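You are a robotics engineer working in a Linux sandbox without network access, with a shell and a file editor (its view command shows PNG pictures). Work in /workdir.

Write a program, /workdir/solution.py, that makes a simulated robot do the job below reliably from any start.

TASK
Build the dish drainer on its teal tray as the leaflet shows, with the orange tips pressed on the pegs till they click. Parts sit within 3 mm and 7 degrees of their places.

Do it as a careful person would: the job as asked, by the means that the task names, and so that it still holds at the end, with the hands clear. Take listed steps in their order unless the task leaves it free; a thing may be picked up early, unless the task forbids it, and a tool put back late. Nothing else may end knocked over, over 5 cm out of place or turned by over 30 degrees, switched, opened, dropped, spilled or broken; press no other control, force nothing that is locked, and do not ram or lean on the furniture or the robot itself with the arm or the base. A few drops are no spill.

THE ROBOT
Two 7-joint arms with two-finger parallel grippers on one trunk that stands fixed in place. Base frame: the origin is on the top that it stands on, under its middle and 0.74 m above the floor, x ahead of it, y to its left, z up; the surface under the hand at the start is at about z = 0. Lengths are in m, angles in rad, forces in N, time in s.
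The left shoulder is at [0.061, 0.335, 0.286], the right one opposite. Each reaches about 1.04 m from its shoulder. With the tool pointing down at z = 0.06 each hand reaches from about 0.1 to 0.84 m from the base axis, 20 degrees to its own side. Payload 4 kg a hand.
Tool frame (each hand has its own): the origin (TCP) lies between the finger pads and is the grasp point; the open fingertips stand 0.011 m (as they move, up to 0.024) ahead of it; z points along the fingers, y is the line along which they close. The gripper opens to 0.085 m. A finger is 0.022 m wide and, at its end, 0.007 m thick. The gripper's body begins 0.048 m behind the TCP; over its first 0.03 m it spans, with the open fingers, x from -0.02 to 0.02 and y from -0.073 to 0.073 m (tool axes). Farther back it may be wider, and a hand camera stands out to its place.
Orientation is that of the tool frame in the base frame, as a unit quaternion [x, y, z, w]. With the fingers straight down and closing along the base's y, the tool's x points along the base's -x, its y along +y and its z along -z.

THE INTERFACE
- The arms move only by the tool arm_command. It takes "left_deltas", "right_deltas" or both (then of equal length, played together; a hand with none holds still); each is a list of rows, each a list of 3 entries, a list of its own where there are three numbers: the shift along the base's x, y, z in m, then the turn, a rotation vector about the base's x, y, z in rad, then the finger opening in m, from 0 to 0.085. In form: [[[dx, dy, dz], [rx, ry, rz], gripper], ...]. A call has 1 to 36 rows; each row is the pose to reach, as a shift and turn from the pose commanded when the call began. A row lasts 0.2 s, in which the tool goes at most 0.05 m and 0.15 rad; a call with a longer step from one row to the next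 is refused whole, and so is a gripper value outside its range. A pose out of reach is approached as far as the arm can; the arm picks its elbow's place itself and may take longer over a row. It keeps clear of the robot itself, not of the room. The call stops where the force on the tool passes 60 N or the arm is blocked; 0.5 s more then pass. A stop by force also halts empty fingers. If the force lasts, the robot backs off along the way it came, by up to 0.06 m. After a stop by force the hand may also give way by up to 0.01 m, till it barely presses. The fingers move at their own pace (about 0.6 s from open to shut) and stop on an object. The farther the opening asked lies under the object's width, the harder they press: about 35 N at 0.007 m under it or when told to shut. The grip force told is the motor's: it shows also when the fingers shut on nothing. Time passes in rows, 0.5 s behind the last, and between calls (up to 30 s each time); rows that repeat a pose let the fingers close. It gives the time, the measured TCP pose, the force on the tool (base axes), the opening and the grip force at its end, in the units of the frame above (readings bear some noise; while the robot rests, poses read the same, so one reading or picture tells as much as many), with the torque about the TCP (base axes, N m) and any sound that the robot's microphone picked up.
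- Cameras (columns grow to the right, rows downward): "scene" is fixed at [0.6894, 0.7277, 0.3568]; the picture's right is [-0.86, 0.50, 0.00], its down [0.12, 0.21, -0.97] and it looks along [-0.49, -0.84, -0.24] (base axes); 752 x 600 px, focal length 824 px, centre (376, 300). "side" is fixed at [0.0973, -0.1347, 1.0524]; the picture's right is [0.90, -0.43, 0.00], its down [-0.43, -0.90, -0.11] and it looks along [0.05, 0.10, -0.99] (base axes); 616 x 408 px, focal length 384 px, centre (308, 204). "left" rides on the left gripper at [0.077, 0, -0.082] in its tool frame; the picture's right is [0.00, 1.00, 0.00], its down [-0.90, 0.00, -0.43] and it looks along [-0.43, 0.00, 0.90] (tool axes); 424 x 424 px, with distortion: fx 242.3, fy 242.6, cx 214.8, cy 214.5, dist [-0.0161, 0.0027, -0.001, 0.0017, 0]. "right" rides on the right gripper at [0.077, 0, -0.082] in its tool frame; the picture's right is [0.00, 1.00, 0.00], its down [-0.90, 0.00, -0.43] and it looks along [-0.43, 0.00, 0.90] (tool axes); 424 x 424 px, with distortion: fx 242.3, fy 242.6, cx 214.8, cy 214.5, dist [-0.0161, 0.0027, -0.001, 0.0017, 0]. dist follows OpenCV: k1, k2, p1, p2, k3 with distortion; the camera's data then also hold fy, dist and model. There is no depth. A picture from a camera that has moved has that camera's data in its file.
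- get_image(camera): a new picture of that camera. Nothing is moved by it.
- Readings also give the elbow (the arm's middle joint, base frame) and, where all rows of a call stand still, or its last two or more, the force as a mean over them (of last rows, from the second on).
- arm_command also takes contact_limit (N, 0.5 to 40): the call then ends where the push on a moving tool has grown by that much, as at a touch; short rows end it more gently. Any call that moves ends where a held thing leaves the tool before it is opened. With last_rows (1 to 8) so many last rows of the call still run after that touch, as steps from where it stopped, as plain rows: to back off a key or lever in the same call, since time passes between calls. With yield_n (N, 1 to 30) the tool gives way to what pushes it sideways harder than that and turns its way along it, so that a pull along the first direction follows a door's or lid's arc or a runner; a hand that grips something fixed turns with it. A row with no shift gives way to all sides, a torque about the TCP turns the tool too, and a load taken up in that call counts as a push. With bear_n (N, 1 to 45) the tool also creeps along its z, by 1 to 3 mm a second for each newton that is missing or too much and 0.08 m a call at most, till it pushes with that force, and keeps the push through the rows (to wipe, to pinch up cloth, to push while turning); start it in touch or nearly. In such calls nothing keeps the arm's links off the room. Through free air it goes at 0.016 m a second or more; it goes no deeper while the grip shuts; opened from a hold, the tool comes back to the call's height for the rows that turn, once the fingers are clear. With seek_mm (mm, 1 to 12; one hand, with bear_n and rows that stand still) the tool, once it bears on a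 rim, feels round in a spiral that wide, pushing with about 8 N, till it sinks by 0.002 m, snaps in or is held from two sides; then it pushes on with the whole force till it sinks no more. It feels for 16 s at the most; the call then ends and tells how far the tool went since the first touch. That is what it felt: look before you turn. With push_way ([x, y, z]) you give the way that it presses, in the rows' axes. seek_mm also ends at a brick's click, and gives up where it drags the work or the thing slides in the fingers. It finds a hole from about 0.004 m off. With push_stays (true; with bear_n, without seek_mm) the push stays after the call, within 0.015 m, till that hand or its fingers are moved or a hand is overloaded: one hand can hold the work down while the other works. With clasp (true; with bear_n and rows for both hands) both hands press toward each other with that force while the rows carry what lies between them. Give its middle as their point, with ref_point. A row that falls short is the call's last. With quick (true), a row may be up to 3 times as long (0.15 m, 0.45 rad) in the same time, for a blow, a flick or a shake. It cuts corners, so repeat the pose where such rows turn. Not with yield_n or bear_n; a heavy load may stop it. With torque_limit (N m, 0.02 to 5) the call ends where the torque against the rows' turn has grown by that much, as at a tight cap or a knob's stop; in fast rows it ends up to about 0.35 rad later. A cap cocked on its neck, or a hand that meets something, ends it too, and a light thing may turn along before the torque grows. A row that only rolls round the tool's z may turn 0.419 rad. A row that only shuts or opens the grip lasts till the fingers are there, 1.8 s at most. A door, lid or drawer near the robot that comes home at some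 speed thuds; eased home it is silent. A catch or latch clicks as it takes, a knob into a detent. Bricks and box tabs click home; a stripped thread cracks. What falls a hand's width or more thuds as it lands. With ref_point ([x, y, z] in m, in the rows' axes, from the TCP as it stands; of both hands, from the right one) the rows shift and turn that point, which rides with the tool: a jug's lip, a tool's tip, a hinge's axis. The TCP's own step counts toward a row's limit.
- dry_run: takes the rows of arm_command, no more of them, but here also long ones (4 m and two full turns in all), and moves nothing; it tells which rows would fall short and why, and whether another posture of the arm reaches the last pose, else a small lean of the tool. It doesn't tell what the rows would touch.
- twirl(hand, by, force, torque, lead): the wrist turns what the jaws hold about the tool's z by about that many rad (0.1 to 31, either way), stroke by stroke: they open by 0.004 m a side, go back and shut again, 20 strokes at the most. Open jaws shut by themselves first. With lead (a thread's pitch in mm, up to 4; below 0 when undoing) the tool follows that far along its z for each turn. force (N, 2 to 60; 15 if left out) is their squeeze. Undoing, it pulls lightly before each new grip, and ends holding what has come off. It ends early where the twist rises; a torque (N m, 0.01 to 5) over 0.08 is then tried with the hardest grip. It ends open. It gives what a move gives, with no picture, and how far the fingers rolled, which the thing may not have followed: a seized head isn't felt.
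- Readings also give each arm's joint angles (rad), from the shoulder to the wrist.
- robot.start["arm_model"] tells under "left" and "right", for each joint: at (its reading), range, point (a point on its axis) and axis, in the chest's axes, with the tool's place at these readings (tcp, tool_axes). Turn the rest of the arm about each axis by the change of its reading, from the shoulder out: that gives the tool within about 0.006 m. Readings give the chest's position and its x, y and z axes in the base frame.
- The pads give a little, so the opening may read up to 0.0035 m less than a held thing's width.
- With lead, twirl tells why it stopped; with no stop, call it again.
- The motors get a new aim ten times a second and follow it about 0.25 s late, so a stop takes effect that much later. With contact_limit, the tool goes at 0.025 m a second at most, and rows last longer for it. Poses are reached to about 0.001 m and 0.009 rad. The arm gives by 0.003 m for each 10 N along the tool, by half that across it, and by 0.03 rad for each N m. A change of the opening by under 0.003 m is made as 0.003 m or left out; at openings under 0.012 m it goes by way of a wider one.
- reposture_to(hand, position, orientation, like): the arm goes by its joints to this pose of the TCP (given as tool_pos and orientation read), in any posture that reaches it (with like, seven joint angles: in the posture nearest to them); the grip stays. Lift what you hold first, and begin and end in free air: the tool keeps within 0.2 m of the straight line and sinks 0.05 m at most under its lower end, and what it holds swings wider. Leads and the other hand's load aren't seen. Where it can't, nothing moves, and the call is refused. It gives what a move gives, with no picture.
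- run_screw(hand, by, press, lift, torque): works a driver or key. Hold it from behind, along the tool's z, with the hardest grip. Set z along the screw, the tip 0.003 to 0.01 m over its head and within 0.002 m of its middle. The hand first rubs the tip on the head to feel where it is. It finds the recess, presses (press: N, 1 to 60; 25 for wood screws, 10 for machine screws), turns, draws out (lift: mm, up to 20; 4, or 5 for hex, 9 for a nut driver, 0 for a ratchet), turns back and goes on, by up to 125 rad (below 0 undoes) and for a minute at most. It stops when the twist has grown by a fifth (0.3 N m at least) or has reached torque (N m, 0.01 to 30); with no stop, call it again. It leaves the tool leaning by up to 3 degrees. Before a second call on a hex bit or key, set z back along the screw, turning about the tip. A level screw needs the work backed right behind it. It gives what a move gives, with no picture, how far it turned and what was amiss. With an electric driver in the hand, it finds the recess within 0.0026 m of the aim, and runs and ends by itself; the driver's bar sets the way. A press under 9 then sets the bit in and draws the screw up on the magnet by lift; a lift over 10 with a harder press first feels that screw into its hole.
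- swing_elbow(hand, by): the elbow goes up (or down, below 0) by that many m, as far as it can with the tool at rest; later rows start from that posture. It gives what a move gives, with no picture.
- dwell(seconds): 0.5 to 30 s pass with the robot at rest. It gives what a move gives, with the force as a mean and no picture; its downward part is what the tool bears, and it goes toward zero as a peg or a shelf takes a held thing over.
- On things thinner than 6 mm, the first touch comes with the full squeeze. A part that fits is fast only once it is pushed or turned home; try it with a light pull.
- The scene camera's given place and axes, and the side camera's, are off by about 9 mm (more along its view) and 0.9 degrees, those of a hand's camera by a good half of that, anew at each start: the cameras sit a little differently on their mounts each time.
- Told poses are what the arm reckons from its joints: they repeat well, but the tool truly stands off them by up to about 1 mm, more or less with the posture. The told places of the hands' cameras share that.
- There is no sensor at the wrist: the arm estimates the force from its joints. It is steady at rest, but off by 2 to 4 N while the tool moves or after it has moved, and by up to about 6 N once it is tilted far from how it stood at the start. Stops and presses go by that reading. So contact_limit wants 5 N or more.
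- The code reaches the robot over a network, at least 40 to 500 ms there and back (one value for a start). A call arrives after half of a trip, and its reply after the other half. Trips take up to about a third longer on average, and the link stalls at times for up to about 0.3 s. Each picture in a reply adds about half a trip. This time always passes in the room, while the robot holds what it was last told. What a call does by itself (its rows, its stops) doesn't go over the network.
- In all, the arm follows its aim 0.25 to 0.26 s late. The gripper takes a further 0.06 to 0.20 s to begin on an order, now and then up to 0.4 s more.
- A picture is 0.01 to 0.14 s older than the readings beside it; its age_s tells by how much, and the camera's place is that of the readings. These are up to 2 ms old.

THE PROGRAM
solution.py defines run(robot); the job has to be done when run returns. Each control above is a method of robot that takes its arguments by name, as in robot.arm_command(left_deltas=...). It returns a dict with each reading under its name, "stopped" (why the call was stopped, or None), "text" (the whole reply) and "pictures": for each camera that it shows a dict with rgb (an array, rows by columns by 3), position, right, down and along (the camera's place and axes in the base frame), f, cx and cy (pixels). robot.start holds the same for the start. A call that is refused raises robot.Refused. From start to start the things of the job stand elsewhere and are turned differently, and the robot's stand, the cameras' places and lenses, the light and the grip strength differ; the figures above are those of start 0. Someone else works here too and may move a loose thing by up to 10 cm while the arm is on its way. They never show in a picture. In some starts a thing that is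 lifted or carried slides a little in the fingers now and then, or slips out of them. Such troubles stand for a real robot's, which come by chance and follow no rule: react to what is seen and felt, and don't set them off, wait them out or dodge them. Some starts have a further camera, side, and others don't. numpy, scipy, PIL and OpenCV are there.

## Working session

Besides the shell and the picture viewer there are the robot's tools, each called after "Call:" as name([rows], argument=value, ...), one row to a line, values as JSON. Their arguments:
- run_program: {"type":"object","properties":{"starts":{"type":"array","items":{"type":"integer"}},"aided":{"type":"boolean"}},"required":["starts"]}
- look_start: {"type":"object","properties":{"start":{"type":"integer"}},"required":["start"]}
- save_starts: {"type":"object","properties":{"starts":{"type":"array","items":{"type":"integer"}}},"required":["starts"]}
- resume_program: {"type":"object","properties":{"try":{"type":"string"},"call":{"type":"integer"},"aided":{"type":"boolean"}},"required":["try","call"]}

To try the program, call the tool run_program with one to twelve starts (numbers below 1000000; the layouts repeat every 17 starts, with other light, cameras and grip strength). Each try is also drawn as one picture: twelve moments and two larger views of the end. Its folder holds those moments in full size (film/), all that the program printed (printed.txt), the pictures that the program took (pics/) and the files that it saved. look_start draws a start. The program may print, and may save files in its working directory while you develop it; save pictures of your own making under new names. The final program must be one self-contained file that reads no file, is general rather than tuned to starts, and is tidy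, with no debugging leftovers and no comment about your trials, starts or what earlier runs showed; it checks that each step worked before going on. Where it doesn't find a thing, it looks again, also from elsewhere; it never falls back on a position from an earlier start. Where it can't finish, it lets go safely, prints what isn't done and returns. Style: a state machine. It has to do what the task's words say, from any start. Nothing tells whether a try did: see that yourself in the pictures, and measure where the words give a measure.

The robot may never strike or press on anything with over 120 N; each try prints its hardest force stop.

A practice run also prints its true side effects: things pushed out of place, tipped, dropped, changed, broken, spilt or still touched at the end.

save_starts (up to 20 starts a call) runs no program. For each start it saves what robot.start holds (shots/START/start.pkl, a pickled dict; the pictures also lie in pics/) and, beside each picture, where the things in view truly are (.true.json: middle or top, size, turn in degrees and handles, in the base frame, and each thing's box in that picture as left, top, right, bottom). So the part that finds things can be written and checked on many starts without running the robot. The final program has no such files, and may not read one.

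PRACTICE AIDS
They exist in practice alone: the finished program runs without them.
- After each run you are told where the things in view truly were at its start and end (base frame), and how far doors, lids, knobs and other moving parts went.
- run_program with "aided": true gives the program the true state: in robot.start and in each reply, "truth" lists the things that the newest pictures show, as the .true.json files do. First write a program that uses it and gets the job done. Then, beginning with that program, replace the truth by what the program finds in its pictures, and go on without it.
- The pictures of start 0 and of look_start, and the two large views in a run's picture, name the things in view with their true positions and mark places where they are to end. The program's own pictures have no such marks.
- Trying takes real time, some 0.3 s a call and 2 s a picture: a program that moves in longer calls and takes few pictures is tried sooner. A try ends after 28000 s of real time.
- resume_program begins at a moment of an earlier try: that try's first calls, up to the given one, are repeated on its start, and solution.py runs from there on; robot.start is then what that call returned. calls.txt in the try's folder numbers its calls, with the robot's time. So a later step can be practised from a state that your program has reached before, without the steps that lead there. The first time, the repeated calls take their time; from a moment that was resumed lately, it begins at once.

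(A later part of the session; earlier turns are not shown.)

```bash
cd /workdir; cat > summ.py <<'E'
import json,pickle,glob,sys
import numpy as np
for s in range(17):
    d=pickle.load(open(f'shots/{s}/start.pkl','rb'))
    T={}
    for f in glob.glob(f'shots/{s}/pics/*.true.json'):
        for t in json.load(open(f))['things']:
            T[(t['name'],tuple(t['centre']))]=t
    print('=====',s,list(d['pictures']),'L',d['left_tool_pos'],d['left_orientation'],'R',d['right_tool_pos'],d['right_orientation'],'scene',d['pictures']['scene']['position'],d['pictures']['scene']['f'],d['pictures']['left']['f'],d['pictures']['left']['rgb'].shape,d['chest position'])
    for k in sorted(T):
        t=T[k]; print('  ',t['name'],t['centre'],t['size'],t['yaw'],t['tilt'],t['foot_top_z'])
E
python3 summ.py
```

```text
===== 0 ['scene', 'right', 'left', 'side'] L [0.4486, 0.0962, 0.2792] [0.001, 1.0, -0.001, 0.0] R [0.3496, -0.2984, 0.3432] [0.002, 1.0, 0.0, 0.0] scene [0.6894 0.7277 0.3568] 824.2 242.3 (424, 424, 3) [-0.0001, 0.0002, 0.2859]
   cup divider [0.337, -0.335, 0.055] [0.047, 0.012, 0.094] -100.0 0 [0.008, 0.102]
   cup peg [0.205, -0.311, 0.061] [0.012, 0.012, 0.105] -100.0 0 [0.008, 0.113]
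   cup peg [0.248, -0.319, 0.061] [0.012, 0.012, 0.105] -100.0 0 [0.008, 0.113]
   cup peg [0.291, -0.327, 0.061] [0.012, 0.012, 0.105] -100.0 0 [0.008, 0.113]
   cutlery cup [0.463, -0.346, 0.039] [0.054, 0.068, 0.078] -152.0 0 [0.0, 0.078]
   dish drainer leaflet [0.606, 0.016, 0.133] [0.42, 0.193, 0.265] -89.0 0 [0.0, 0.265]
   drainer tray [0.325, 0.011, 0.017] [0.27, 0.144, 0.034] -82.0 0 [0.0, 0.034]
   hoop block [0.245, 0.26, 0.013] [0.15, 0.104, 0.026] -78.0 0 [0.0, 0.026]
   peg block [0.272, -0.323, 0.014] [0.064, 0.18, 0.028] -100.0 0 [0.0, 0.028]
   peg tip [0.132, -0.019, 0.009] [0.019, 0.019, 0.017] -49.0 0 [0.0, 0.017]
   peg tip [0.264, -0.17, 0.009] [0.019, 0.019, 0.017] 68.0 0 [0.0, 0.017]
   peg tip [0.417, -0.22, 0.009] [0.019, 0.019, 0.017] -153.0 0 [0.0, 0.017]
   plate hoop [0.233, 0.318, 0.053] [0.013, 0.09, 0.091] -78.0 0 [0.008, 0.099]
   plate hoop [0.241, 0.279, 0.053] [0.013, 0.09, 0.091] -78.0 0 [0.008, 0.099]
   plate hoop [0.249, 0.24, 0.053] [0.013, 0.09, 0.091] -78.0 0 [0.008, 0.099]
   plate hoop [0.258, 0.201, 0.053] [0.013, 0.09, 0.091] -78.0 0 [0.008, 0.099]
===== 1 ['scene', 'right', 'left', 'side'] L [0.4449, 0.1156, 0.3328] [0.0, 1.0, 0.0, 0.0] R [0.4716, -0.2703, 0.3073] [0.0, 1.0, -0.001, -0.001] scene [0.5612 0.7505 0.5252] 789.6 242.3 (424, 424, 3) [0.0001, -0.0001, 0.2858]
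   cup divider [0.31, -0.308, 0.055] [0.047, 0.012, 0.094] -58.0 0 [0.008, 0.102]
   cup peg [0.196, -0.379, 0.061] [0.012, 0.012, 0.105] -58.0 0 [0.008, 0.113]
   cup peg [0.233, -0.356, 0.061] [0.012, 0.012, 0.105] -58.0 0 [0.008, 0.113]
   cup peg [0.271, -0.332, 0.061] [0.012, 0.012, 0.105] -58.0 0 [0.008, 0.113]
   cutlery cup [0.129, -0.196, 0.039] [0.054, 0.068, 0.078] -94.0 0 [0.0, 0.078]
   dish drainer leaflet [0.554, -0.063, 0.133] [0.42, 0.193, 0.265] -89.0 0 [0.0, 0.265]
   drainer tray [0.286, 0.007, 0.017] [0.27, 0.144, 0.034] -88.0 0 [0.0, 0.034]
   peg block [0.254, -0.343, 0.014] [0.064, 0.18, 0.028] -58.0 0 [0.0, 0.028]
   peg tip [0.122, 0.167, 0.009] [0.019, 0.019, 0.017] 98.0 0 [0.0, 0.017]
   peg tip [0.159, 0.047, 0.009] [0.019, 0.019, 0.017] 168.0 0 [0.0, 0.017]
   peg tip [0.499, 0.188, 0.009] [0.019, 0.019, 0.017] -25.0 0 [0.0, 0.017]
   plate hoop [0.23, 0.351, 0.053] [0.013, 0.09, 0.091] -75.0 0 [0.008, 0.099]
   plate hoop [0.24, 0.312, 0.053] [0.013, 0.09, 0.091] -75.0 0 [0.008, 0.099]
   plate hoop [0.25, 0.274, 0.053] [0.013, 0.09, 0.091] -75.0 0 [0.008, 0.099]
   plate hoop [0.261, 0.235, 0.053] [0.013, 0.09, 0.091] -75.0 0 [0.008, 0.099]
   tile shard [0.405, -0.474, 0.007] [0.036, 0.057, 0.014] -38.0 0 [0.0, 0.014]
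===== 2 ['scene', 'right', 'left', 'side'] L [0.3876, 0.247, 0.3376] [0.001, 1.0, 0.0, 0.001] R [0.4487, -0.0998, 0.2458] [-0.001, 1.0, 0.0, 0.0] scene [ 0.0563 -0.7266  0.3786] 794.9 242.3 (424, 424, 3) [-0.0001, -0.0, 0.2857]
   cup divider [0.301, -0.226, 0.055] [0.047, 0.012, 0.094] -95.0 0 [0.008, 0.102]
   cup peg [0.167, -0.215, 0.061] [0.012, 0.012, 0.105] -95.0 0 [0.008, 0.113]
   cup peg [0.211, -0.218, 0.061] [0.012, 0.012, 0.105] -95.0 0 [0.008, 0.113]
   cup peg [0.255, -0.222, 0.061] [0.012, 0.012, 0.105] -95.0 0 [0.008, 0.113]
   cutlery cup [0.243, -0.116, 0.039] [0.054, 0.068, 0.078] -92.0 0 [0.0, 0.078]
   dish drainer leaflet [0.568, 0.118, 0.133] [0.42, 0.193, 0.265] -88.0 0 [0.0, 0.265]
   drainer tray [0.234, 0.091, 0.017] [0.27, 0.144, 0.034] -111.0 0 [0.0, 0.034]
   hoop block [0.309, 0.371, 0.013] [0.15, 0.104, 0.026] -61.0 0 [0.0, 0.026]
   peg block [0.235, -0.22, 0.014] [0.064, 0.18, 0.028] -95.0 0 [0.0, 0.028]
   peg tip [0.197, 0.3, 0.009] [0.019, 0.019, 0.017] 83.0 0 [0.0, 0.017]
   peg tip [0.376, -0.161, 0.009] [0.019, 0.019, 0.017] -100.0 0 [0.0, 0.017]
   peg tip [0.435, 0.217, 0.009] [0.019, 0.019, 0.017] 28.0 0 [0.0, 0.017]
   plate hoop [0.28, 0.423, 0.053] [0.013, 0.09, 0.091] -61.0 0 [0.008, 0.099]
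   plate hoop [0.299, 0.388, 0.053] [0.013, 0.09, 0.091] -61.0 0 [0.008, 0.099]
   plate hoop [0.318, 0.353, 0.053] [0.013, 0.09, 0.091] -61.0 0 [0.008, 0.099]
   plate hoop [0.338, 0.318, 0.053] [0.013, 0.09, 0.091] -61.0 0 [0.008, 0.099]
===== 3 ['scene', 'right', 'left', 'side'] L [0.454, 0.0748, 0.3493] [-0.001, 1.0, 0.0, 0.0] R [0.5317, -0.4863, 0.2704] [0.0, 1.0, -0.001, 0.001] scene [ 0.034  -0.9757  0.3389] 645.1 242.3 (424, 424, 3) [-0.0001, 0.0, 0.2858]
   cup divider [0.314, -0.333, 0.055] [0.047, 0.012, 0.094] -92.0 0 [0.008, 0.102]
   cup peg [0.18, -0.328, 0.061] [0.012, 0.012, 0.105] -92.0 0 [0.008, 0.113]
   cup peg [0.224, -0.33, 0.061] [0.012, 0.012, 0.105] -92.0 0 [0.008, 0.113]
   cup peg [0.268, -0.331, 0.061] [0.012, 0.012, 0.105] -92.0 0 [0.008, 0.113]
   cutlery cup [0.166, -0.002, 0.039] [0.054, 0.068, 0.078] -147.0 0 [0.0, 0.078]
   dish drainer leaflet [0.575, -0.016, 0.133] [0.42, 0.193, 0.265] -90.0 0 [0.0, 0.265]
   drainer tray [0.323, -0.004, 0.017] [0.27, 0.144, 0.034] -88.0 0 [0.0, 0.034]
   peg tip [0.157, -0.092, 0.009] [0.019, 0.019, 0.017] 49.0 0 [0.0, 0.017]
   peg tip [0.429, 0.073, 0.009] [0.019, 0.019, 0.017] -36.0 0 [0.0, 0.017]
   peg tip [0.435, -0.207, 0.009] [0.019, 0.019, 0.017] -11.0 0 [0.0, 0.017]
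   plate hoop [0.33, 0.331, 0.053] [0.013, 0.09, 0.091] -60.0 0 [0.008, 0.099]
   plate hoop [0.35, 0.296, 0.053] [0.013, 0.09, 0.091] -60.0 0 [0.008, 0.099]
   plate hoop [0.37, 0.262, 0.053] [0.013, 0.09, 0.091] -60.0 0 [0.008, 0.099]
   plate hoop [0.39, 0.227, 0.053] [0.013, 0.09, 0.091] -60.0 0 [0.008, 0.099]
   tile shard [0.447, -0.566, 0.007] [0.054, 0.063, 0.014] -100.0 0 [0.0, 0.014]
   tile shard [0.455, -0.473, 0.007] [0.036, 0.057, 0.014] -38.0 0 [0.0, 0.014]
===== 4 ['scene', 'right', 'left', 'side'] L [0.45, 0.0941, 0.2935] [-0.001, 1.0, -0.001, 0.0] R [0.4553, -0.3936, 0.2534] [0.0, 1.0, 0.0, 0.0] scene [0.2643 1.1676 0.6313] 824.2 242.3 (424, 424, 3) [0.0, 0.0002, 0.2857]
   cup divider [0.366, -0.297, 0.055] [0.047, 0.012, 0.094] -90.0 0 [0.008, 0.102]
   cup peg [0.231, -0.297, 0.061] [0.012, 0.012, 0.105] -90.0 0 [0.008, 0.113]
   cup peg [0.275, -0.297, 0.061] [0.012, 0.012, 0.105] -90.0 0 [0.008, 0.113]
   cup peg [0.319, -0.297, 0.061] [0.012, 0.012, 0.105] -90.0 0 [0.008, 0.113]
   cutlery cup [0.137, 0.125, 0.039] [0.054, 0.068, 0.078] 26.0 0 [0.0, 0.078]
   dish drainer leaflet [0.547, -0.023, 0.133] [0.42, 0.193, 0.265] -85.0 0 [0.0, 0.265]
   drainer tray [0.285, -0.026, 0.017] [0.27, 0.144, 0.034] 81.0 0 [0.0, 0.034]
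   peg tip [0.145, 0.205, 0.009] [0.019, 0.019, 0.017] 141.0 0 [0.0, 0.017]
   peg tip [0.155, -0.202, 0.009] [0.019, 0.019, 0.017] -54.0 0 [0.0, 0.017]
   peg tip [0.4, -0.216, 0.009] [0.019, 0.019, 0.017] 43.0 0 [0.0, 0.017]
   plate hoop [0.293, 0.277, 0.053] [0.013, 0.09, 0.091] -127.0 0 [0.008, 0.099]
   plate hoop [0.317, 0.309, 0.053] [0.013, 0.09, 0.091] -127.0 0 [0.008, 0.099]
   plate hoop [0.341, 0.341, 0.053] [0.013, 0.09, 0.091] -127.0 0 [0.008, 0.099]
   plate hoop [0.365, 0.373, 0.053] [0.013, 0.09, 0.091] -127.0 0 [0.008, 0.099]
   tile shard [0.397, -0.516, 0.007] [0.054, 0.063, 0.014] -100.0 0 [0.0, 0.014]
   tile shard [0.405, -0.423, 0.007] [0.036, 0.057, 0.014] -38.0 0 [0.0, 0.014]
===== 5 ['scene', 'right', 'left', 'side'] L [0.4944, 0.4087, 0.3228] [0.0, 1.0, 0.0, 0.0] R [0.3724, -0.0534, 0.3242] [-0.001, 1.0, -0.001, 0.0] scene [0.0969 0.9475 0.3226] 824.2 242.3 (424, 424, 3) [-0.0, 0.0001, 0.2857]
   cup divider [0.29, -0.238, 0.055] [0.047, 0.012, 0.094] -93.0 0 [0.008, 0.102]
   cup peg [0.156, -0.23, 0.061] [0.012, 0.012, 0.105] -93.0 0 [0.008, 0.113]
   cup peg [0.2, -0.233, 0.061] [0.012, 0.012, 0.105] -93.0 0 [0.008, 0.113]
   cup peg [0.244, -0.235, 0.061] [0.012, 0.012, 0.105] -93.0 0 [0.008, 0.113]
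   cutlery cup [0.338, -0.113, 0.039] [0.054, 0.068, 0.078] -73.0 0 [0.0, 0.078]
   dish drainer leaflet [0.523, 0.042, 0.133] [0.42, 0.193, 0.265] -98.0 0 [0.0, 0.265]
   drainer tray [0.284, 0.11, 0.017] [0.27, 0.144, 0.034] -98.0 0 [0.0, 0.034]
   hoop block [0.381, 0.363, 0.013] [0.15, 0.104, 0.026] -79.0 0 [0.0, 0.026]
   peg block [0.224, -0.234, 0.014] [0.064, 0.18, 0.028] -93.0 0 [0.0, 0.028]
   peg tip [0.155, 0.016, 0.009] [0.019, 0.019, 0.017] 55.0 0 [0.0, 0.017]
   peg tip [0.165, 0.07, 0.009] [0.019, 0.019, 0.017] 43.0 0 [0.0, 0.017]
   peg tip [0.236, 0.285, 0.009] [0.019, 0.019, 0.017] -100.0 0 [0.0, 0.017]
   plate hoop [0.369, 0.422, 0.053] [0.013, 0.09, 0.091] -79.0 0 [0.008, 0.099]
   plate hoop [0.377, 0.383, 0.053] [0.013, 0.09, 0.091] -79.0 0 [0.008, 0.099]
   plate hoop [0.384, 0.344, 0.053] [0.013, 0.09, 0.091] -79.0 0 [0.008, 0.099]
   plate hoop [0.392, 0.304, 0.053] [0.013, 0.09, 0.091] -79.0 0 [0.008, 0.099]
===== 6 ['scene', 'right', 'left', 'side'] L [0.4135, 0.2014, 0.343] [-0.001, 1.0, 0.0, 0.0] R [0.4187, -0.191, 0.3258] [-0.001, 1.0, 0.0, 0.001] scene [ 0.0933 -0.7118  0.4271] 694.9 242.3 (424, 424, 3) [-0.0002, 0.0001, 0.2859]
   cup divider [0.396, -0.206, 0.055] [0.047, 0.012, 0.094] -90.0 0 [0.008, 0.102]
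   cup peg [0.262, -0.206, 0.061] [0.012, 0.012, 0.105] -90.0 0 [0.008, 0.113]
   cup peg [0.306, -0.206, 0.061] [0.012, 0.012, 0.105] -90.0 0 [0.008, 0.113]
   cup peg [0.35, -0.206, 0.061] [0.012, 0.012, 0.105] -90.0 0 [0.008, 0.113]
   cutlery cup [0.177, -0.289, 0.039] [0.054, 0.068, 0.078] -79.0 0 [0.0, 0.078]
   dish drainer leaflet [0.615, -0.019, 0.133] [0.42, 0.193, 0.265] -92.0 0 [0.0, 0.265]
   drainer tray [0.294, 0.093, 0.017] [0.27, 0.144, 0.034] -62.0 0 [0.0, 0.034]
   peg block [0.33, -0.206, 0.014] [0.064, 0.18, 0.028] -90.0 0 [0.0, 0.028]
   peg tip [0.292, -0.136, 0.009] [0.019, 0.019, 0.017] -21.0 0 [0.0, 0.017]
   peg tip [0.473, -0.159, 0.009] [0.019, 0.019, 0.017] 74.0 0 [0.0, 0.017]
   peg tip [0.476, -0.083, 0.009] [0.019, 0.019, 0.017] 117.0 0 [0.0, 0.017]
   plate hoop [0.284, 0.317, 0.053] [0.013, 0.09, 0.091] -97.0 0 [0.008, 0.099]
   plate hoop [0.289, 0.357, 0.053] [0.013, 0.09, 0.091] -97.0 0 [0.008, 0.099]
   plate hoop [0.294, 0.396, 0.053] [0.013, 0.09, 0.091] -97.0 0 [0.008, 0.099]
   plate hoop [0.3, 0.436, 0.053] [0.013, 0.09, 0.091] -97.0 0 [0.008, 0.099]
   tile shard [0.455, -0.373, 0.007] [0.036, 0.057, 0.014] -38.0 0 [0.0, 0.014]
===== 7 ['scene', 'right', 'left', 'side'] L [0.543, 0.0237, 0.305] [0.0, 1.0, 0.0, 0.0] R [0.4527, -0.4977, 0.3268] [0.0, 1.0, 0.0, -0.001] scene [0.4976 0.7228 0.5522] 762.4 242.3 (424, 424, 3) [0.0, 0.0, 0.2858]
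   cup divider [0.319, -0.31, 0.055] [0.047, 0.012, 0.094] -85.0 0 [0.008, 0.102]
   cup peg [0.185, -0.323, 0.061] [0.012, 0.012, 0.105] -85.0 0 [0.008, 0.113]
   cup peg [0.229, -0.319, 0.061] [0.012, 0.012, 0.105] -85.0 0 [0.008, 0.113]
   cup peg [0.273, -0.315, 0.061] [0.012, 0.012, 0.105] -85.0 0 [0.008, 0.113]
   cutlery cup [0.123, -0.205, 0.039] [0.054, 0.068, 0.078] 36.0 0 [0.0, 0.078]
   dish drainer leaflet [0.499, -0.008, 0.133] [0.42, 0.193, 0.265] -96.0 0 [0.0, 0.265]
   drainer tray [0.182, 0.008, 0.017] [0.27, 0.144, 0.034] -100.0 0 [0.0, 0.034]
   peg tip [0.038, 0.222, 0.009] [0.019, 0.019, 0.017] -85.0 0 [0.0, 0.017]
   peg tip [0.039, -0.228, 0.009] [0.019, 0.019, 0.017] -111.0 0 [0.0, 0.017]
   peg tip [0.33, 0.014, 0.009] [0.019, 0.019, 0.017] 51.0 0 [0.0, 0.017]
   plate hoop [0.283, 0.197, 0.053] [0.013, 0.09, 0.091] -99.0 0 [0.008, 0.099]
   plate hoop [0.289, 0.236, 0.053] [0.013, 0.09, 0.091] -99.0 0 [0.008, 0.099]
   plate hoop [0.295, 0.276, 0.053] [0.013, 0.09, 0.091] -99.0 0 [0.008, 0.099]
   plate hoop [0.302, 0.315, 0.053] [0.013, 0.09, 0.091] -99.0 0 [0.008, 0.099]
   tile shard [0.347, -0.566, 0.007] [0.054, 0.063, 0.014] -100.0 0 [0.0, 0.014]
   tile shard [0.355, -0.474, 0.007] [0.036, 0.057, 0.014] -38.0 0 [0.0, 0.014]
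===== 8 ['scene', 'right', 'left', 'side'] L [0.4771, 0.3477, 0.2962] [0.0, 1.0, 0.0, 0.001] R [0.4465, -0.1093, 0.2955] [0.0, 1.0, 0.001, 0.0] scene [0.4085 0.9937 0.4324] 824.2 242.3 (424, 424, 3) [-0.0003, -0.0001, 0.2858]
   cup divider [0.219, -0.179, 0.055] [0.047, 0.012, 0.094] -83.0 0 [0.008, 0.102]
   cup peg [0.086, -0.195, 0.061] [0.012, 0.012, 0.105] -83.0 0 [0.008, 0.113]
   cup peg [0.129, -0.19, 0.061] [0.012, 0.012, 0.105] -83.0 0 [0.008, 0.113]
   cup peg [0.173, -0.185, 0.061] [0.012, 0.012, 0.105] -83.0 0 [0.008, 0.113]
   cutlery cup [0.206, -0.075, 0.039] [0.054, 0.068, 0.078] 165.0 0 [0.0, 0.078]
   dish drainer leaflet [0.514, 0.102, 0.133] [0.42, 0.193, 0.265] -93.0 0 [0.0, 0.265]
   drainer tray [0.229, 0.151, 0.017] [0.27, 0.144, 0.034] -90.0 0 [0.0, 0.034]
   hoop block [0.235, 0.444, 0.013] [0.15, 0.104, 0.026] -117.0 0 [0.0, 0.026]
   peg tip [0.012, 0.083, 0.009] [0.019, 0.019, 0.017] -3.0 0 [0.0, 0.017]
   peg tip [0.329, -0.096, 0.009] [0.019, 0.019, 0.017] 18.0 0 [0.0, 0.017]
   peg tip [0.374, 0.144, 0.009] [0.019, 0.019, 0.017] 172.0 0 [0.0, 0.017]
   plate hoop [0.208, 0.391, 0.053] [0.013, 0.09, 0.091] -117.0 0 [0.008, 0.099]
   plate hoop [0.226, 0.426, 0.053] [0.013, 0.09, 0.091] -117.0 0 [0.008, 0.099]
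   plate hoop [0.243, 0.462, 0.053] [0.013, 0.09, 0.091] -117.0 0 [0.008, 0.099]
   plate hoop [0.261, 0.498, 0.053] [0.013, 0.09, 0.091] -117.0 0 [0.008, 0.099]
   tile shard [0.355, -0.324, 0.007] [0.036, 0.057, 0.014] -38.0 0 [0.0, 0.014]
===== 9 ['scene', 'right', 'left', 'side'] L [0.5356, 0.0936, 0.27] [-0.001, 1.0, -0.001, 0.0] R [0.4839, -0.2463, 0.2435] [0.0, 1.0, 0.001, -0.001] scene [ 0.3414 -0.8172  0.5332] 780.2 242.3 (424, 424, 3) [0.0002, 0.0, 0.2857]
   cup divider [0.335, -0.237, 0.055] [0.047, 0.012, 0.094] -62.0 0 [0.008, 0.102]
   cup peg [0.217, -0.3, 0.061] [0.012, 0.012, 0.105] -62.0 0 [0.008, 0.113]
   cup peg [0.256, -0.279, 0.061] [0.012, 0.012, 0.105] -62.0 0 [0.008, 0.113]
   cup peg [0.294, -0.258, 0.061] [0.012, 0.012, 0.105] -62.0 0 [0.008, 0.113]
   cutlery cup [0.561, -0.269, 0.039] [0.054, 0.068, 0.078] 166.0 0 [0.0, 0.078]
   dish drainer leaflet [0.566, 0.038, 0.133] [0.42, 0.193, 0.265] -94.0 0 [0.0, 0.265]
   drainer tray [0.284, -0.008, 0.017] [0.27, 0.144, 0.034] -79.0 0 [0.0, 0.034]
   peg block [0.277, -0.268, 0.014] [0.064, 0.18, 0.028] -62.0 0 [0.0, 0.028]
   peg tip [0.11, 0.037, 0.009] [0.019, 0.019, 0.017] 42.0 0 [0.0, 0.017]
   peg tip [0.291, 0.323, 0.009] [0.019, 0.019, 0.017] -113.0 0 [0.0, 0.017]
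   peg tip [0.441, -0.225, 0.009] [0.019, 0.019, 0.017] 26.0 0 [0.0, 0.017]
   plate hoop [0.174, 0.262, 0.053] [0.013, 0.09, 0.091] -104.0 0 [0.008, 0.099]
   plate hoop [0.184, 0.301, 0.053] [0.013, 0.09, 0.091] -104.0 0 [0.008, 0.099]
   plate hoop [0.193, 0.34, 0.053] [0.013, 0.09, 0.091] -104.0 0 [0.008, 0.099]
   plate hoop [0.202, 0.379, 0.053] [0.013, 0.09, 0.091] -104.0 0 [0.008, 0.099]
   tile shard [0.405, -0.423, 0.007] [0.036, 0.057, 0.014] -38.0 0 [0.0, 0.014]
===== 10 ['scene', 'right', 'left', 'side'] L [0.4464, 0.1089, 0.2464] [0.0, 1.0, 0.001, -0.001] R [0.4566, -0.2951, 0.3353] [0.0, 1.0, 0.0, 0.001] scene [ 0.066  -0.7871  0.4526] 689.6 242.3 (424, 424, 3) [0.0001, 0.0001, 0.2857]
   cup divider [0.314, -0.31, 0.055] [0.047, 0.012, 0.094] -95.0 0 [0.008, 0.102]
   cup peg [0.18, -0.299, 0.061] [0.012, 0.012, 0.105] -95.0 0 [0.008, 0.113]
   cup peg [0.224, -0.302, 0.061] [0.012, 0.012, 0.105] -95.0 0 [0.008, 0.113]
   cup peg [0.268, -0.306, 0.061] [0.012, 0.012, 0.105] -95.0 0 [0.008, 0.113]
   cutlery cup [0.208, -0.185, 0.039] [0.054, 0.068, 0.078] 118.0 0 [0.0, 0.078]
   dish drainer leaflet [0.51, -0.029, 0.133] [0.42, 0.193, 0.265] -88.0 0 [0.0, 0.265]
   drainer tray [0.217, 0.053, 0.017] [0.27, 0.144, 0.034] -109.0 0 [0.0, 0.034]
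   hoop block [0.248, 0.314, 0.013] [0.15, 0.104, 0.026] -86.0 0 [0.0, 0.026]
   peg tip [0.349, 0.317, 0.009] [0.019, 0.019, 0.017] 114.0 0 [0.0, 0.017]
   peg tip [0.375, -0.122, 0.009] [0.019, 0.019, 0.017] -126.0 0 [0.0, 0.017]
   peg tip [0.44, 0.216, 0.009] [0.019, 0.019, 0.017] 124.0 0 [0.0, 0.017]
   plate hoop [0.243, 0.374, 0.053] [0.013, 0.09, 0.091] -86.0 0 [0.008, 0.099]
   plate hoop [0.246, 0.334, 0.053] [0.013, 0.09, 0.091] -86.0 0 [0.008, 0.099]
   plate hoop [0.249, 0.294, 0.053] [0.013, 0.09, 0.091] -86.0 0 [0.008, 0.099]
   plate hoop [0.252, 0.254, 0.053] [0.013, 0.09, 0.091] -86.0 0 [0.008, 0.099]
   tile shard [0.405, -0.424, 0.007] [0.036, 0.057, 0.014] -38.0 0 [0.0, 0.014]
===== 11 ['scene', 'right', 'left', 'side'] L [0.4529, 0.0778, 0.3184] [-0.001, 1.0, 0.0, 0.0] R [0.4732, -0.2676, 0.3088] [0.0, 1.0, 0.0, 0.001] scene [0.1583 0.8056 0.5002] 780.5 242.3 (424, 424, 3) [-0.0001, 0.0002, 0.2858]
   cup divider [0.475, -0.25, 0.055] [0.047, 0.012, 0.094] -98.0 0 [0.008, 0.102]
   cup peg [0.342, -0.23, 0.061] [0.012, 0.012, 0.105] -98.0 0 [0.008, 0.113]
   cup peg [0.386, -0.236, 0.061] [0.012, 0.012, 0.105] -98.0 0 [0.008, 0.113]
   cup peg [0.429, -0.243, 0.061] [0.012, 0.012, 0.105] -98.0 0 [0.008, 0.113]
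   cutlery cup [0.131, -0.187, 0.039] [0.054, 0.068, 0.078] -29.0 0 [0.0, 0.078]
   dish drainer leaflet [0.586, 0.125, 0.133] [0.42, 0.193, 0.265] -95.0 0 [0.0, 0.265]
   drainer tray [0.261, 0.034, 0.017] [0.27, 0.144, 0.034] 58.0 0 [0.0, 0.034]
   peg block [0.41, -0.24, 0.014] [0.064, 0.18, 0.028] -98.0 0 [0.0, 0.028]
   peg tip [0.224, -0.173, 0.009] [0.019, 0.019, 0.017] -82.0 0 [0.0, 0.017]
   peg tip [0.431, 0.028, 0.009] [0.019, 0.019, 0.017] 64.0 0 [0.0, 0.017]
   peg tip [0.451, -0.124, 0.009] [0.019, 0.019, 0.017] -103.0 0 [0.0, 0.017]
   plate hoop [0.336, 0.344, 0.053] [0.013, 0.09, 0.091] -86.0 0 [0.008, 0.099]
   plate hoop [0.339, 0.304, 0.053] [0.013, 0.09, 0.091] -86.0 0 [0.008, 0.099]
   plate hoop [0.341, 0.264, 0.053] [0.013, 0.09, 0.091] -86.0 0 [0.008, 0.099]
   plate hoop [0.344, 0.224, 0.053] [0.013, 0.09, 0.091] -86.0 0 [0.008, 0.099]
   tile shard [0.455, -0.423, 0.007] [0.036, 0.057, 0.014] -38.0 0 [0.0, 0.014]
===== 12 ['scene', 'right', 'left', 'side'] L [0.376, 0.0179, 0.2784] [-0.001, 1.0, 0.0, 0.0] R [0.4673, -0.4941, 0.243] [0.0, 1.0, 0.0, 0.0] scene [0.084  0.7507 0.3685] 824.2 242.3 (424, 424, 3) [0.0003, 0.0001, 0.2859]
   cup divider [0.358, -0.381, 0.055] [0.047, 0.012, 0.094] -81.0 0 [0.008, 0.102]
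   cup peg [0.226, -0.401, 0.061] [0.012, 0.012, 0.105] -81.0 0 [0.008, 0.113]
   cup peg [0.269, -0.394, 0.061] [0.012, 0.012, 0.105] -81.0 0 [0.008, 0.113]
   cup peg [0.313, -0.388, 0.061] [0.012, 0.012, 0.105] -81.0 0 [0.008, 0.113]
   cutlery cup [0.383, -0.261, 0.039] [0.054, 0.068, 0.078] -93.0 0 [0.0, 0.078]
   drainer tray [0.338, -0.033, 0.017] [0.27, 0.144, 0.034] -90.0 0 [0.0, 0.034]
   peg tip [0.163, 0.107, 0.009] [0.019, 0.019, 0.017] -147.0 0 [0.0, 0.017]
   peg tip [0.276, -0.225, 0.009] [0.019, 0.019, 0.017] -133.0 0 [0.0, 0.017]
   peg tip [0.477, -0.022, 0.009] [0.019, 0.019, 0.017] -85.0 0 [0.0, 0.017]
   plate hoop [0.261, 0.171, 0.053] [0.013, 0.09, 0.091] -95.0 0 [0.008, 0.099]
   plate hoop [0.264, 0.211, 0.053] [0.013, 0.09, 0.091] -95.0 0 [0.008, 0.099]
   plate hoop [0.268, 0.251, 0.053] [0.013, 0.09, 0.091] -95.0 0 [0.008, 0.099]
   plate hoop [0.271, 0.291, 0.053] [0.013, 0.09, 0.091] -95.0 0 [0.008, 0.099]
   tile shard [0.357, -0.523, 0.007] [0.042, 0.051, 0.014] -120.0 0 [0.0, 0.014]
   tile shard [0.447, -0.616, 0.007] [0.054, 0.063, 0.014] -100.0 0 [0.0, 0.014]
   tile shard [0.455, -0.523, 0.007] [0.036, 0.057, 0.014] -38.0 0 [0.0, 0.014]
===== 13 ['scene', 'right', 'left', 'side'] L [0.4345, 0.1523, 0.3069] [-0.001, 1.0, -0.001, -0.001] R [0.4864, -0.2436, 0.3254] [0.0, 1.0, 0.0, 0.0] scene [-0.0045  0.922   0.4102] 794.3 242.3 (424, 424, 3) [-0.0002, 0.0001, 0.2856]
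   cup divider [0.373, -0.166, 0.055] [0.047, 0.012, 0.094] -89.0 0 [0.008, 0.102]
   cup peg [0.239, -0.17, 0.061] [0.012, 0.012, 0.105] -89.0 0 [0.008, 0.113]
   cup peg [0.283, -0.169, 0.061] [0.012, 0.012, 0.105] -89.0 0 [0.008, 0.113]
   cup peg [0.327, -0.168, 0.061] [0.012, 0.012, 0.105] -89.0 0 [0.008, 0.113]
   cutlery cup [0.198, -0.023, 0.039] [0.054, 0.068, 0.078] 110.0 0 [0.0, 0.078]
   dish drainer leaflet [0.574, 0.105, 0.133] [0.42, 0.193, 0.265] -91.0 0 [0.0, 0.265]
   drainer tray [0.28, 0.12, 0.017] [0.27, 0.144, 0.034] -176.0 0 [0.0, 0.034]
   peg block [0.307, -0.168, 0.014] [0.064, 0.18, 0.028] -89.0 0 [0.0, 0.028]
   peg tip [0.214, -0.266, 0.009] [0.019, 0.019, 0.017] 37.0 0 [0.0, 0.017]
   peg tip [0.252, 0.444, 0.009] [0.019, 0.019, 0.017] -166.0 0 [0.0, 0.017]
   peg tip [0.421, -0.048, 0.009] [0.019, 0.019, 0.017] -160.0 0 [0.0, 0.017]
   plate hoop [0.182, 0.247, 0.053] [0.013, 0.09, 0.091] -92.0 0 [0.008, 0.099]
   plate hoop [0.184, 0.287, 0.053] [0.013, 0.09, 0.091] -92.0 0 [0.008, 0.099]
   plate hoop [0.185, 0.327, 0.053] [0.013, 0.09, 0.091] -92.0 0 [0.008, 0.099]
   plate hoop [0.187, 0.367, 0.053] [0.013, 0.09, 0.091] -92.0 0 [0.008, 0.099]
   tile shard [0.405, -0.323, 0.007] [0.036, 0.057, 0.014] -38.0 0 [0.0, 0.014]
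===== 14 ['scene', 'right', 'left', 'side'] L [0.3766, -0.0017, 0.2549] [-0.001, 1.0, 0.0, 0.0] R [0.4198, -0.4657, 0.347] [0.0, 1.0, 0.0, 0.0] scene [0.4521 0.6745 0.5153] 801.0 242.3 (424, 424, 3) [0.0001, -0.0, 0.2857]
   cup divider [0.292, -0.348, 0.055] [0.047, 0.012, 0.094] -90.0 0 [0.008, 0.102]
   cup peg [0.158, -0.348, 0.061] [0.012, 0.012, 0.105] -90.0 0 [0.008, 0.113]
   cup peg [0.202, -0.348, 0.061] [0.012, 0.012, 0.105] -90.0 0 [0.008, 0.113]
   cup peg [0.246, -0.348, 0.061] [0.012, 0.012, 0.105] -90.0 0 [0.008, 0.113]
   cutlery cup [0.069, -0.449, 0.039] [0.054, 0.068, 0.078] -89.0 0 [0.0, 0.078]
   dish drainer leaflet [0.526, -0.049, 0.133] [0.42, 0.193, 0.265] -86.0 0 [0.0, 0.265]
   drainer tray [0.25, -0.024, 0.017] [0.27, 0.144, 0.034] -3.0 0 [0.0, 0.034]
   hoop block [0.258, 0.18, 0.013] [0.15, 0.104, 0.026] -108.0 0 [0.0, 0.026]
   peg tip [0.136, -0.228, 0.009] [0.019, 0.019, 0.017] -141.0 0 [0.0, 0.017]
   peg tip [0.311, -0.193, 0.009] [0.019, 0.019, 0.017] -159.0 0 [0.0, 0.017]
   peg tip [0.395, -0.375, 0.009] [0.019, 0.019, 0.017] -92.0 0 [0.0, 0.017]
   plate hoop [0.239, 0.123, 0.053] [0.013, 0.09, 0.091] -108.0 0 [0.008, 0.099]
   plate hoop [0.252, 0.161, 0.053] [0.013, 0.09, 0.091] -108.0 0 [0.008, 0.099]
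   plate hoop [0.264, 0.199, 0.053] [0.013, 0.09, 0.091] -108.0 0 [0.008, 0.099]
   plate hoop [0.277, 0.237, 0.053] [0.013, 0.09, 0.091] -108.0 0 [0.008, 0.099]
   tile shard [0.405, -0.524, 0.007] [0.036, 0.057, 0.014] -38.0 0 [0.0, 0.014]
===== 15 ['scene', 'right', 'left', 'side'] L [0.4386, 0.1395, 0.2827] [-0.001, 1.0, 0.0, 0.001] R [0.4478, -0.3084, 0.2454] [0.0, 1.0, 0.0, 0.0] scene [ 0.2313 -0.835   0.4533] 824.2 242.3 (424, 424, 3) [-0.0001, -0.0002, 0.2858]
   cup divider [0.422, -0.139, 0.055] [0.047, 0.012, 0.094] -69.0 0 [0.008, 0.102]
   cup peg [0.297, -0.187, 0.061] [0.012, 0.012, 0.105] -69.0 0 [0.008, 0.113]
   cup peg [0.338, -0.171, 0.061] [0.012, 0.012, 0.105] -69.0 0 [0.008, 0.113]
   cup peg [0.379, -0.155, 0.061] [0.012, 0.012, 0.105] -69.0 0 [0.008, 0.113]
   cutlery cup [0.419, 0.091, 0.039] [0.054, 0.068, 0.078] 84.0 0 [0.0, 0.078]
   dish drainer leaflet [0.626, 0.051, 0.133] [0.42, 0.193, 0.265] -92.0 0 [0.0, 0.265]
   drainer tray [0.16, 0.026, 0.017] [0.27, 0.144, 0.034] 96.0 0 [0.0, 0.034]
   peg tip [0.283, 0.146, 0.009] [0.019, 0.019, 0.017] 154.0 0 [0.0, 0.017]
   peg tip [0.486, -0.224, 0.009] [0.019, 0.019, 0.017] 102.0 0 [0.0, 0.017]
   peg tip [0.588, -0.208, 0.009] [0.019, 0.019, 0.017] -139.0 0 [0.0, 0.017]
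   plate hoop [0.424, 0.309, 0.053] [0.013, 0.09, 0.091] -79.0 0 [0.008, 0.099]
   plate hoop [0.432, 0.269, 0.053] [0.013, 0.09, 0.091] -79.0 0 [0.008, 0.099]
   plate hoop [0.44, 0.23, 0.053] [0.013, 0.09, 0.091] -79.0 0 [0.008, 0.099]
   plate hoop [0.447, 0.191, 0.053] [0.013, 0.09, 0.091] -79.0 0 [0.008, 0.099]
   tile shard [0.357, -0.423, 0.007] [0.042, 0.051, 0.014] -120.0 0 [0.0, 0.014]
   tile shard [0.455, -0.423, 0.007] [0.036, 0.057, 0.014] -38.0 0 [0.0, 0.014]
===== 16 ['scene', 'right', 'left', 'side'] L [0.4417, 0.1265, 0.2899] [-0.001, 1.0, 0.001, -0.002] R [0.4299, -0.163, 0.3481] [0.0, 1.0, 0.0, -0.001] scene [ 0.573  -0.6683  0.3642] 824.2 242.3 (424, 424, 3) [0.0, 0.0, 0.2857]
   cup divider [0.408, -0.228, 0.055] [0.047, 0.012, 0.094] -77.0 0 [0.008, 0.102]
   cup peg [0.277, -0.258, 0.061] [0.012, 0.012, 0.105] -77.0 0 [0.008, 0.113]
   cup peg [0.32, -0.248, 0.061] [0.012, 0.012, 0.105] -77.0 0 [0.008, 0.113]
   cup peg [0.363, -0.238, 0.061] [0.012, 0.012, 0.105] -77.0 0 [0.008, 0.113]
   cutlery cup [0.424, -0.044, 0.039] [0.054, 0.068, 0.078] 78.0 0 [0.0, 0.078]
   dish drainer leaflet [0.624, 0.103, 0.133] [0.42, 0.193, 0.265] -87.0 0 [0.0, 0.265]
   drainer tray [0.221, 0.1, 0.017] [0.27, 0.144, 0.034] 55.0 0 [0.0, 0.034]
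   hoop block [0.3, 0.379, 0.013] [0.15, 0.104, 0.026] -91.0 0 [0.0, 0.026]
   peg block [0.343, -0.242, 0.014] [0.064, 0.18, 0.028] -77.0 0 [0.0, 0.028]
   peg tip [0.372, -0.147, 0.009] [0.019, 0.019, 0.017] 80.0 0 [0.0, 0.017]
   peg tip [0.442, 0.261, 0.009] [0.019, 0.019, 0.017] 92.0 0 [0.0, 0.017]
   peg tip [0.479, 0.308, 0.009] [0.019, 0.019, 0.017] -102.0 0 [0.0, 0.017]
   plate hoop [0.298, 0.319, 0.053] [0.013, 0.09, 0.091] -91.0 0 [0.008, 0.099]
   plate hoop [0.299, 0.359, 0.053] [0.013, 0.09, 0.091] -91.0 0 [0.008, 0.099]
   plate hoop [0.3, 0.399, 0.053] [0.013, 0.09, 0.091] -91.0 0 [0.008, 0.099]
   plate hoop [0.301, 0.439, 0.053] [0.013, 0.09, 0.091] -91.0 0 [0.008, 0.099]
```

```bash
cd /workdir; mkdir -p v; cat > mont.py <<'E'
import sys,cv2,numpy as np
def mont(files,out,cols,scale=1.0,label=True):
    ims=[cv2.imread(f) if isinstance(f,str) else f for f in files]
    ims=[cv2.resize(i,None,fx=scale,fy=scale,interpolation=cv2.INTER_CUBIC if scale>1 else cv2.INTER_AREA) for i in ims]
    h=max(i.shape[0] for i in ims); w=max(i.shape[1] for i in ims)
    rows=(len(ims)+cols-1)//cols
    M=np.zeros((rows*h,cols*w,3),np.uint8)
    for k,i in enumerate(ims):
        r,c=divmod(k,cols); M[r*h:r*h+i.shape[0],c*w:c*w+i.shape[1]]=i
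        if label:
            t=files[k][-28:] if isinstance(files[k],str) else str(k)
            cv2.putText(M,t,(c*w+3,r*h+14),0,0.45,(0,0,0),3);cv2.putText(M,t,(c*w+3,r*h+14),0,0.45,(0,255,255),1)
    cv2.imwrite(out,M)
if __name__=='__main__':
    mont(sys.argv[4:],sys.argv[1],int(sys.argv[2]),float(sys.argv[3]))
E
python3 mont.py v/a.png 3 1 shots/{0,1,2,3,4,5,6,7,8}/pics/000_side.png
python3 mont.py v/b.png 3 1 shots/{9,10,11,12,13,14,15,16}/pics/000_side.png
```

```text
(no output)
```

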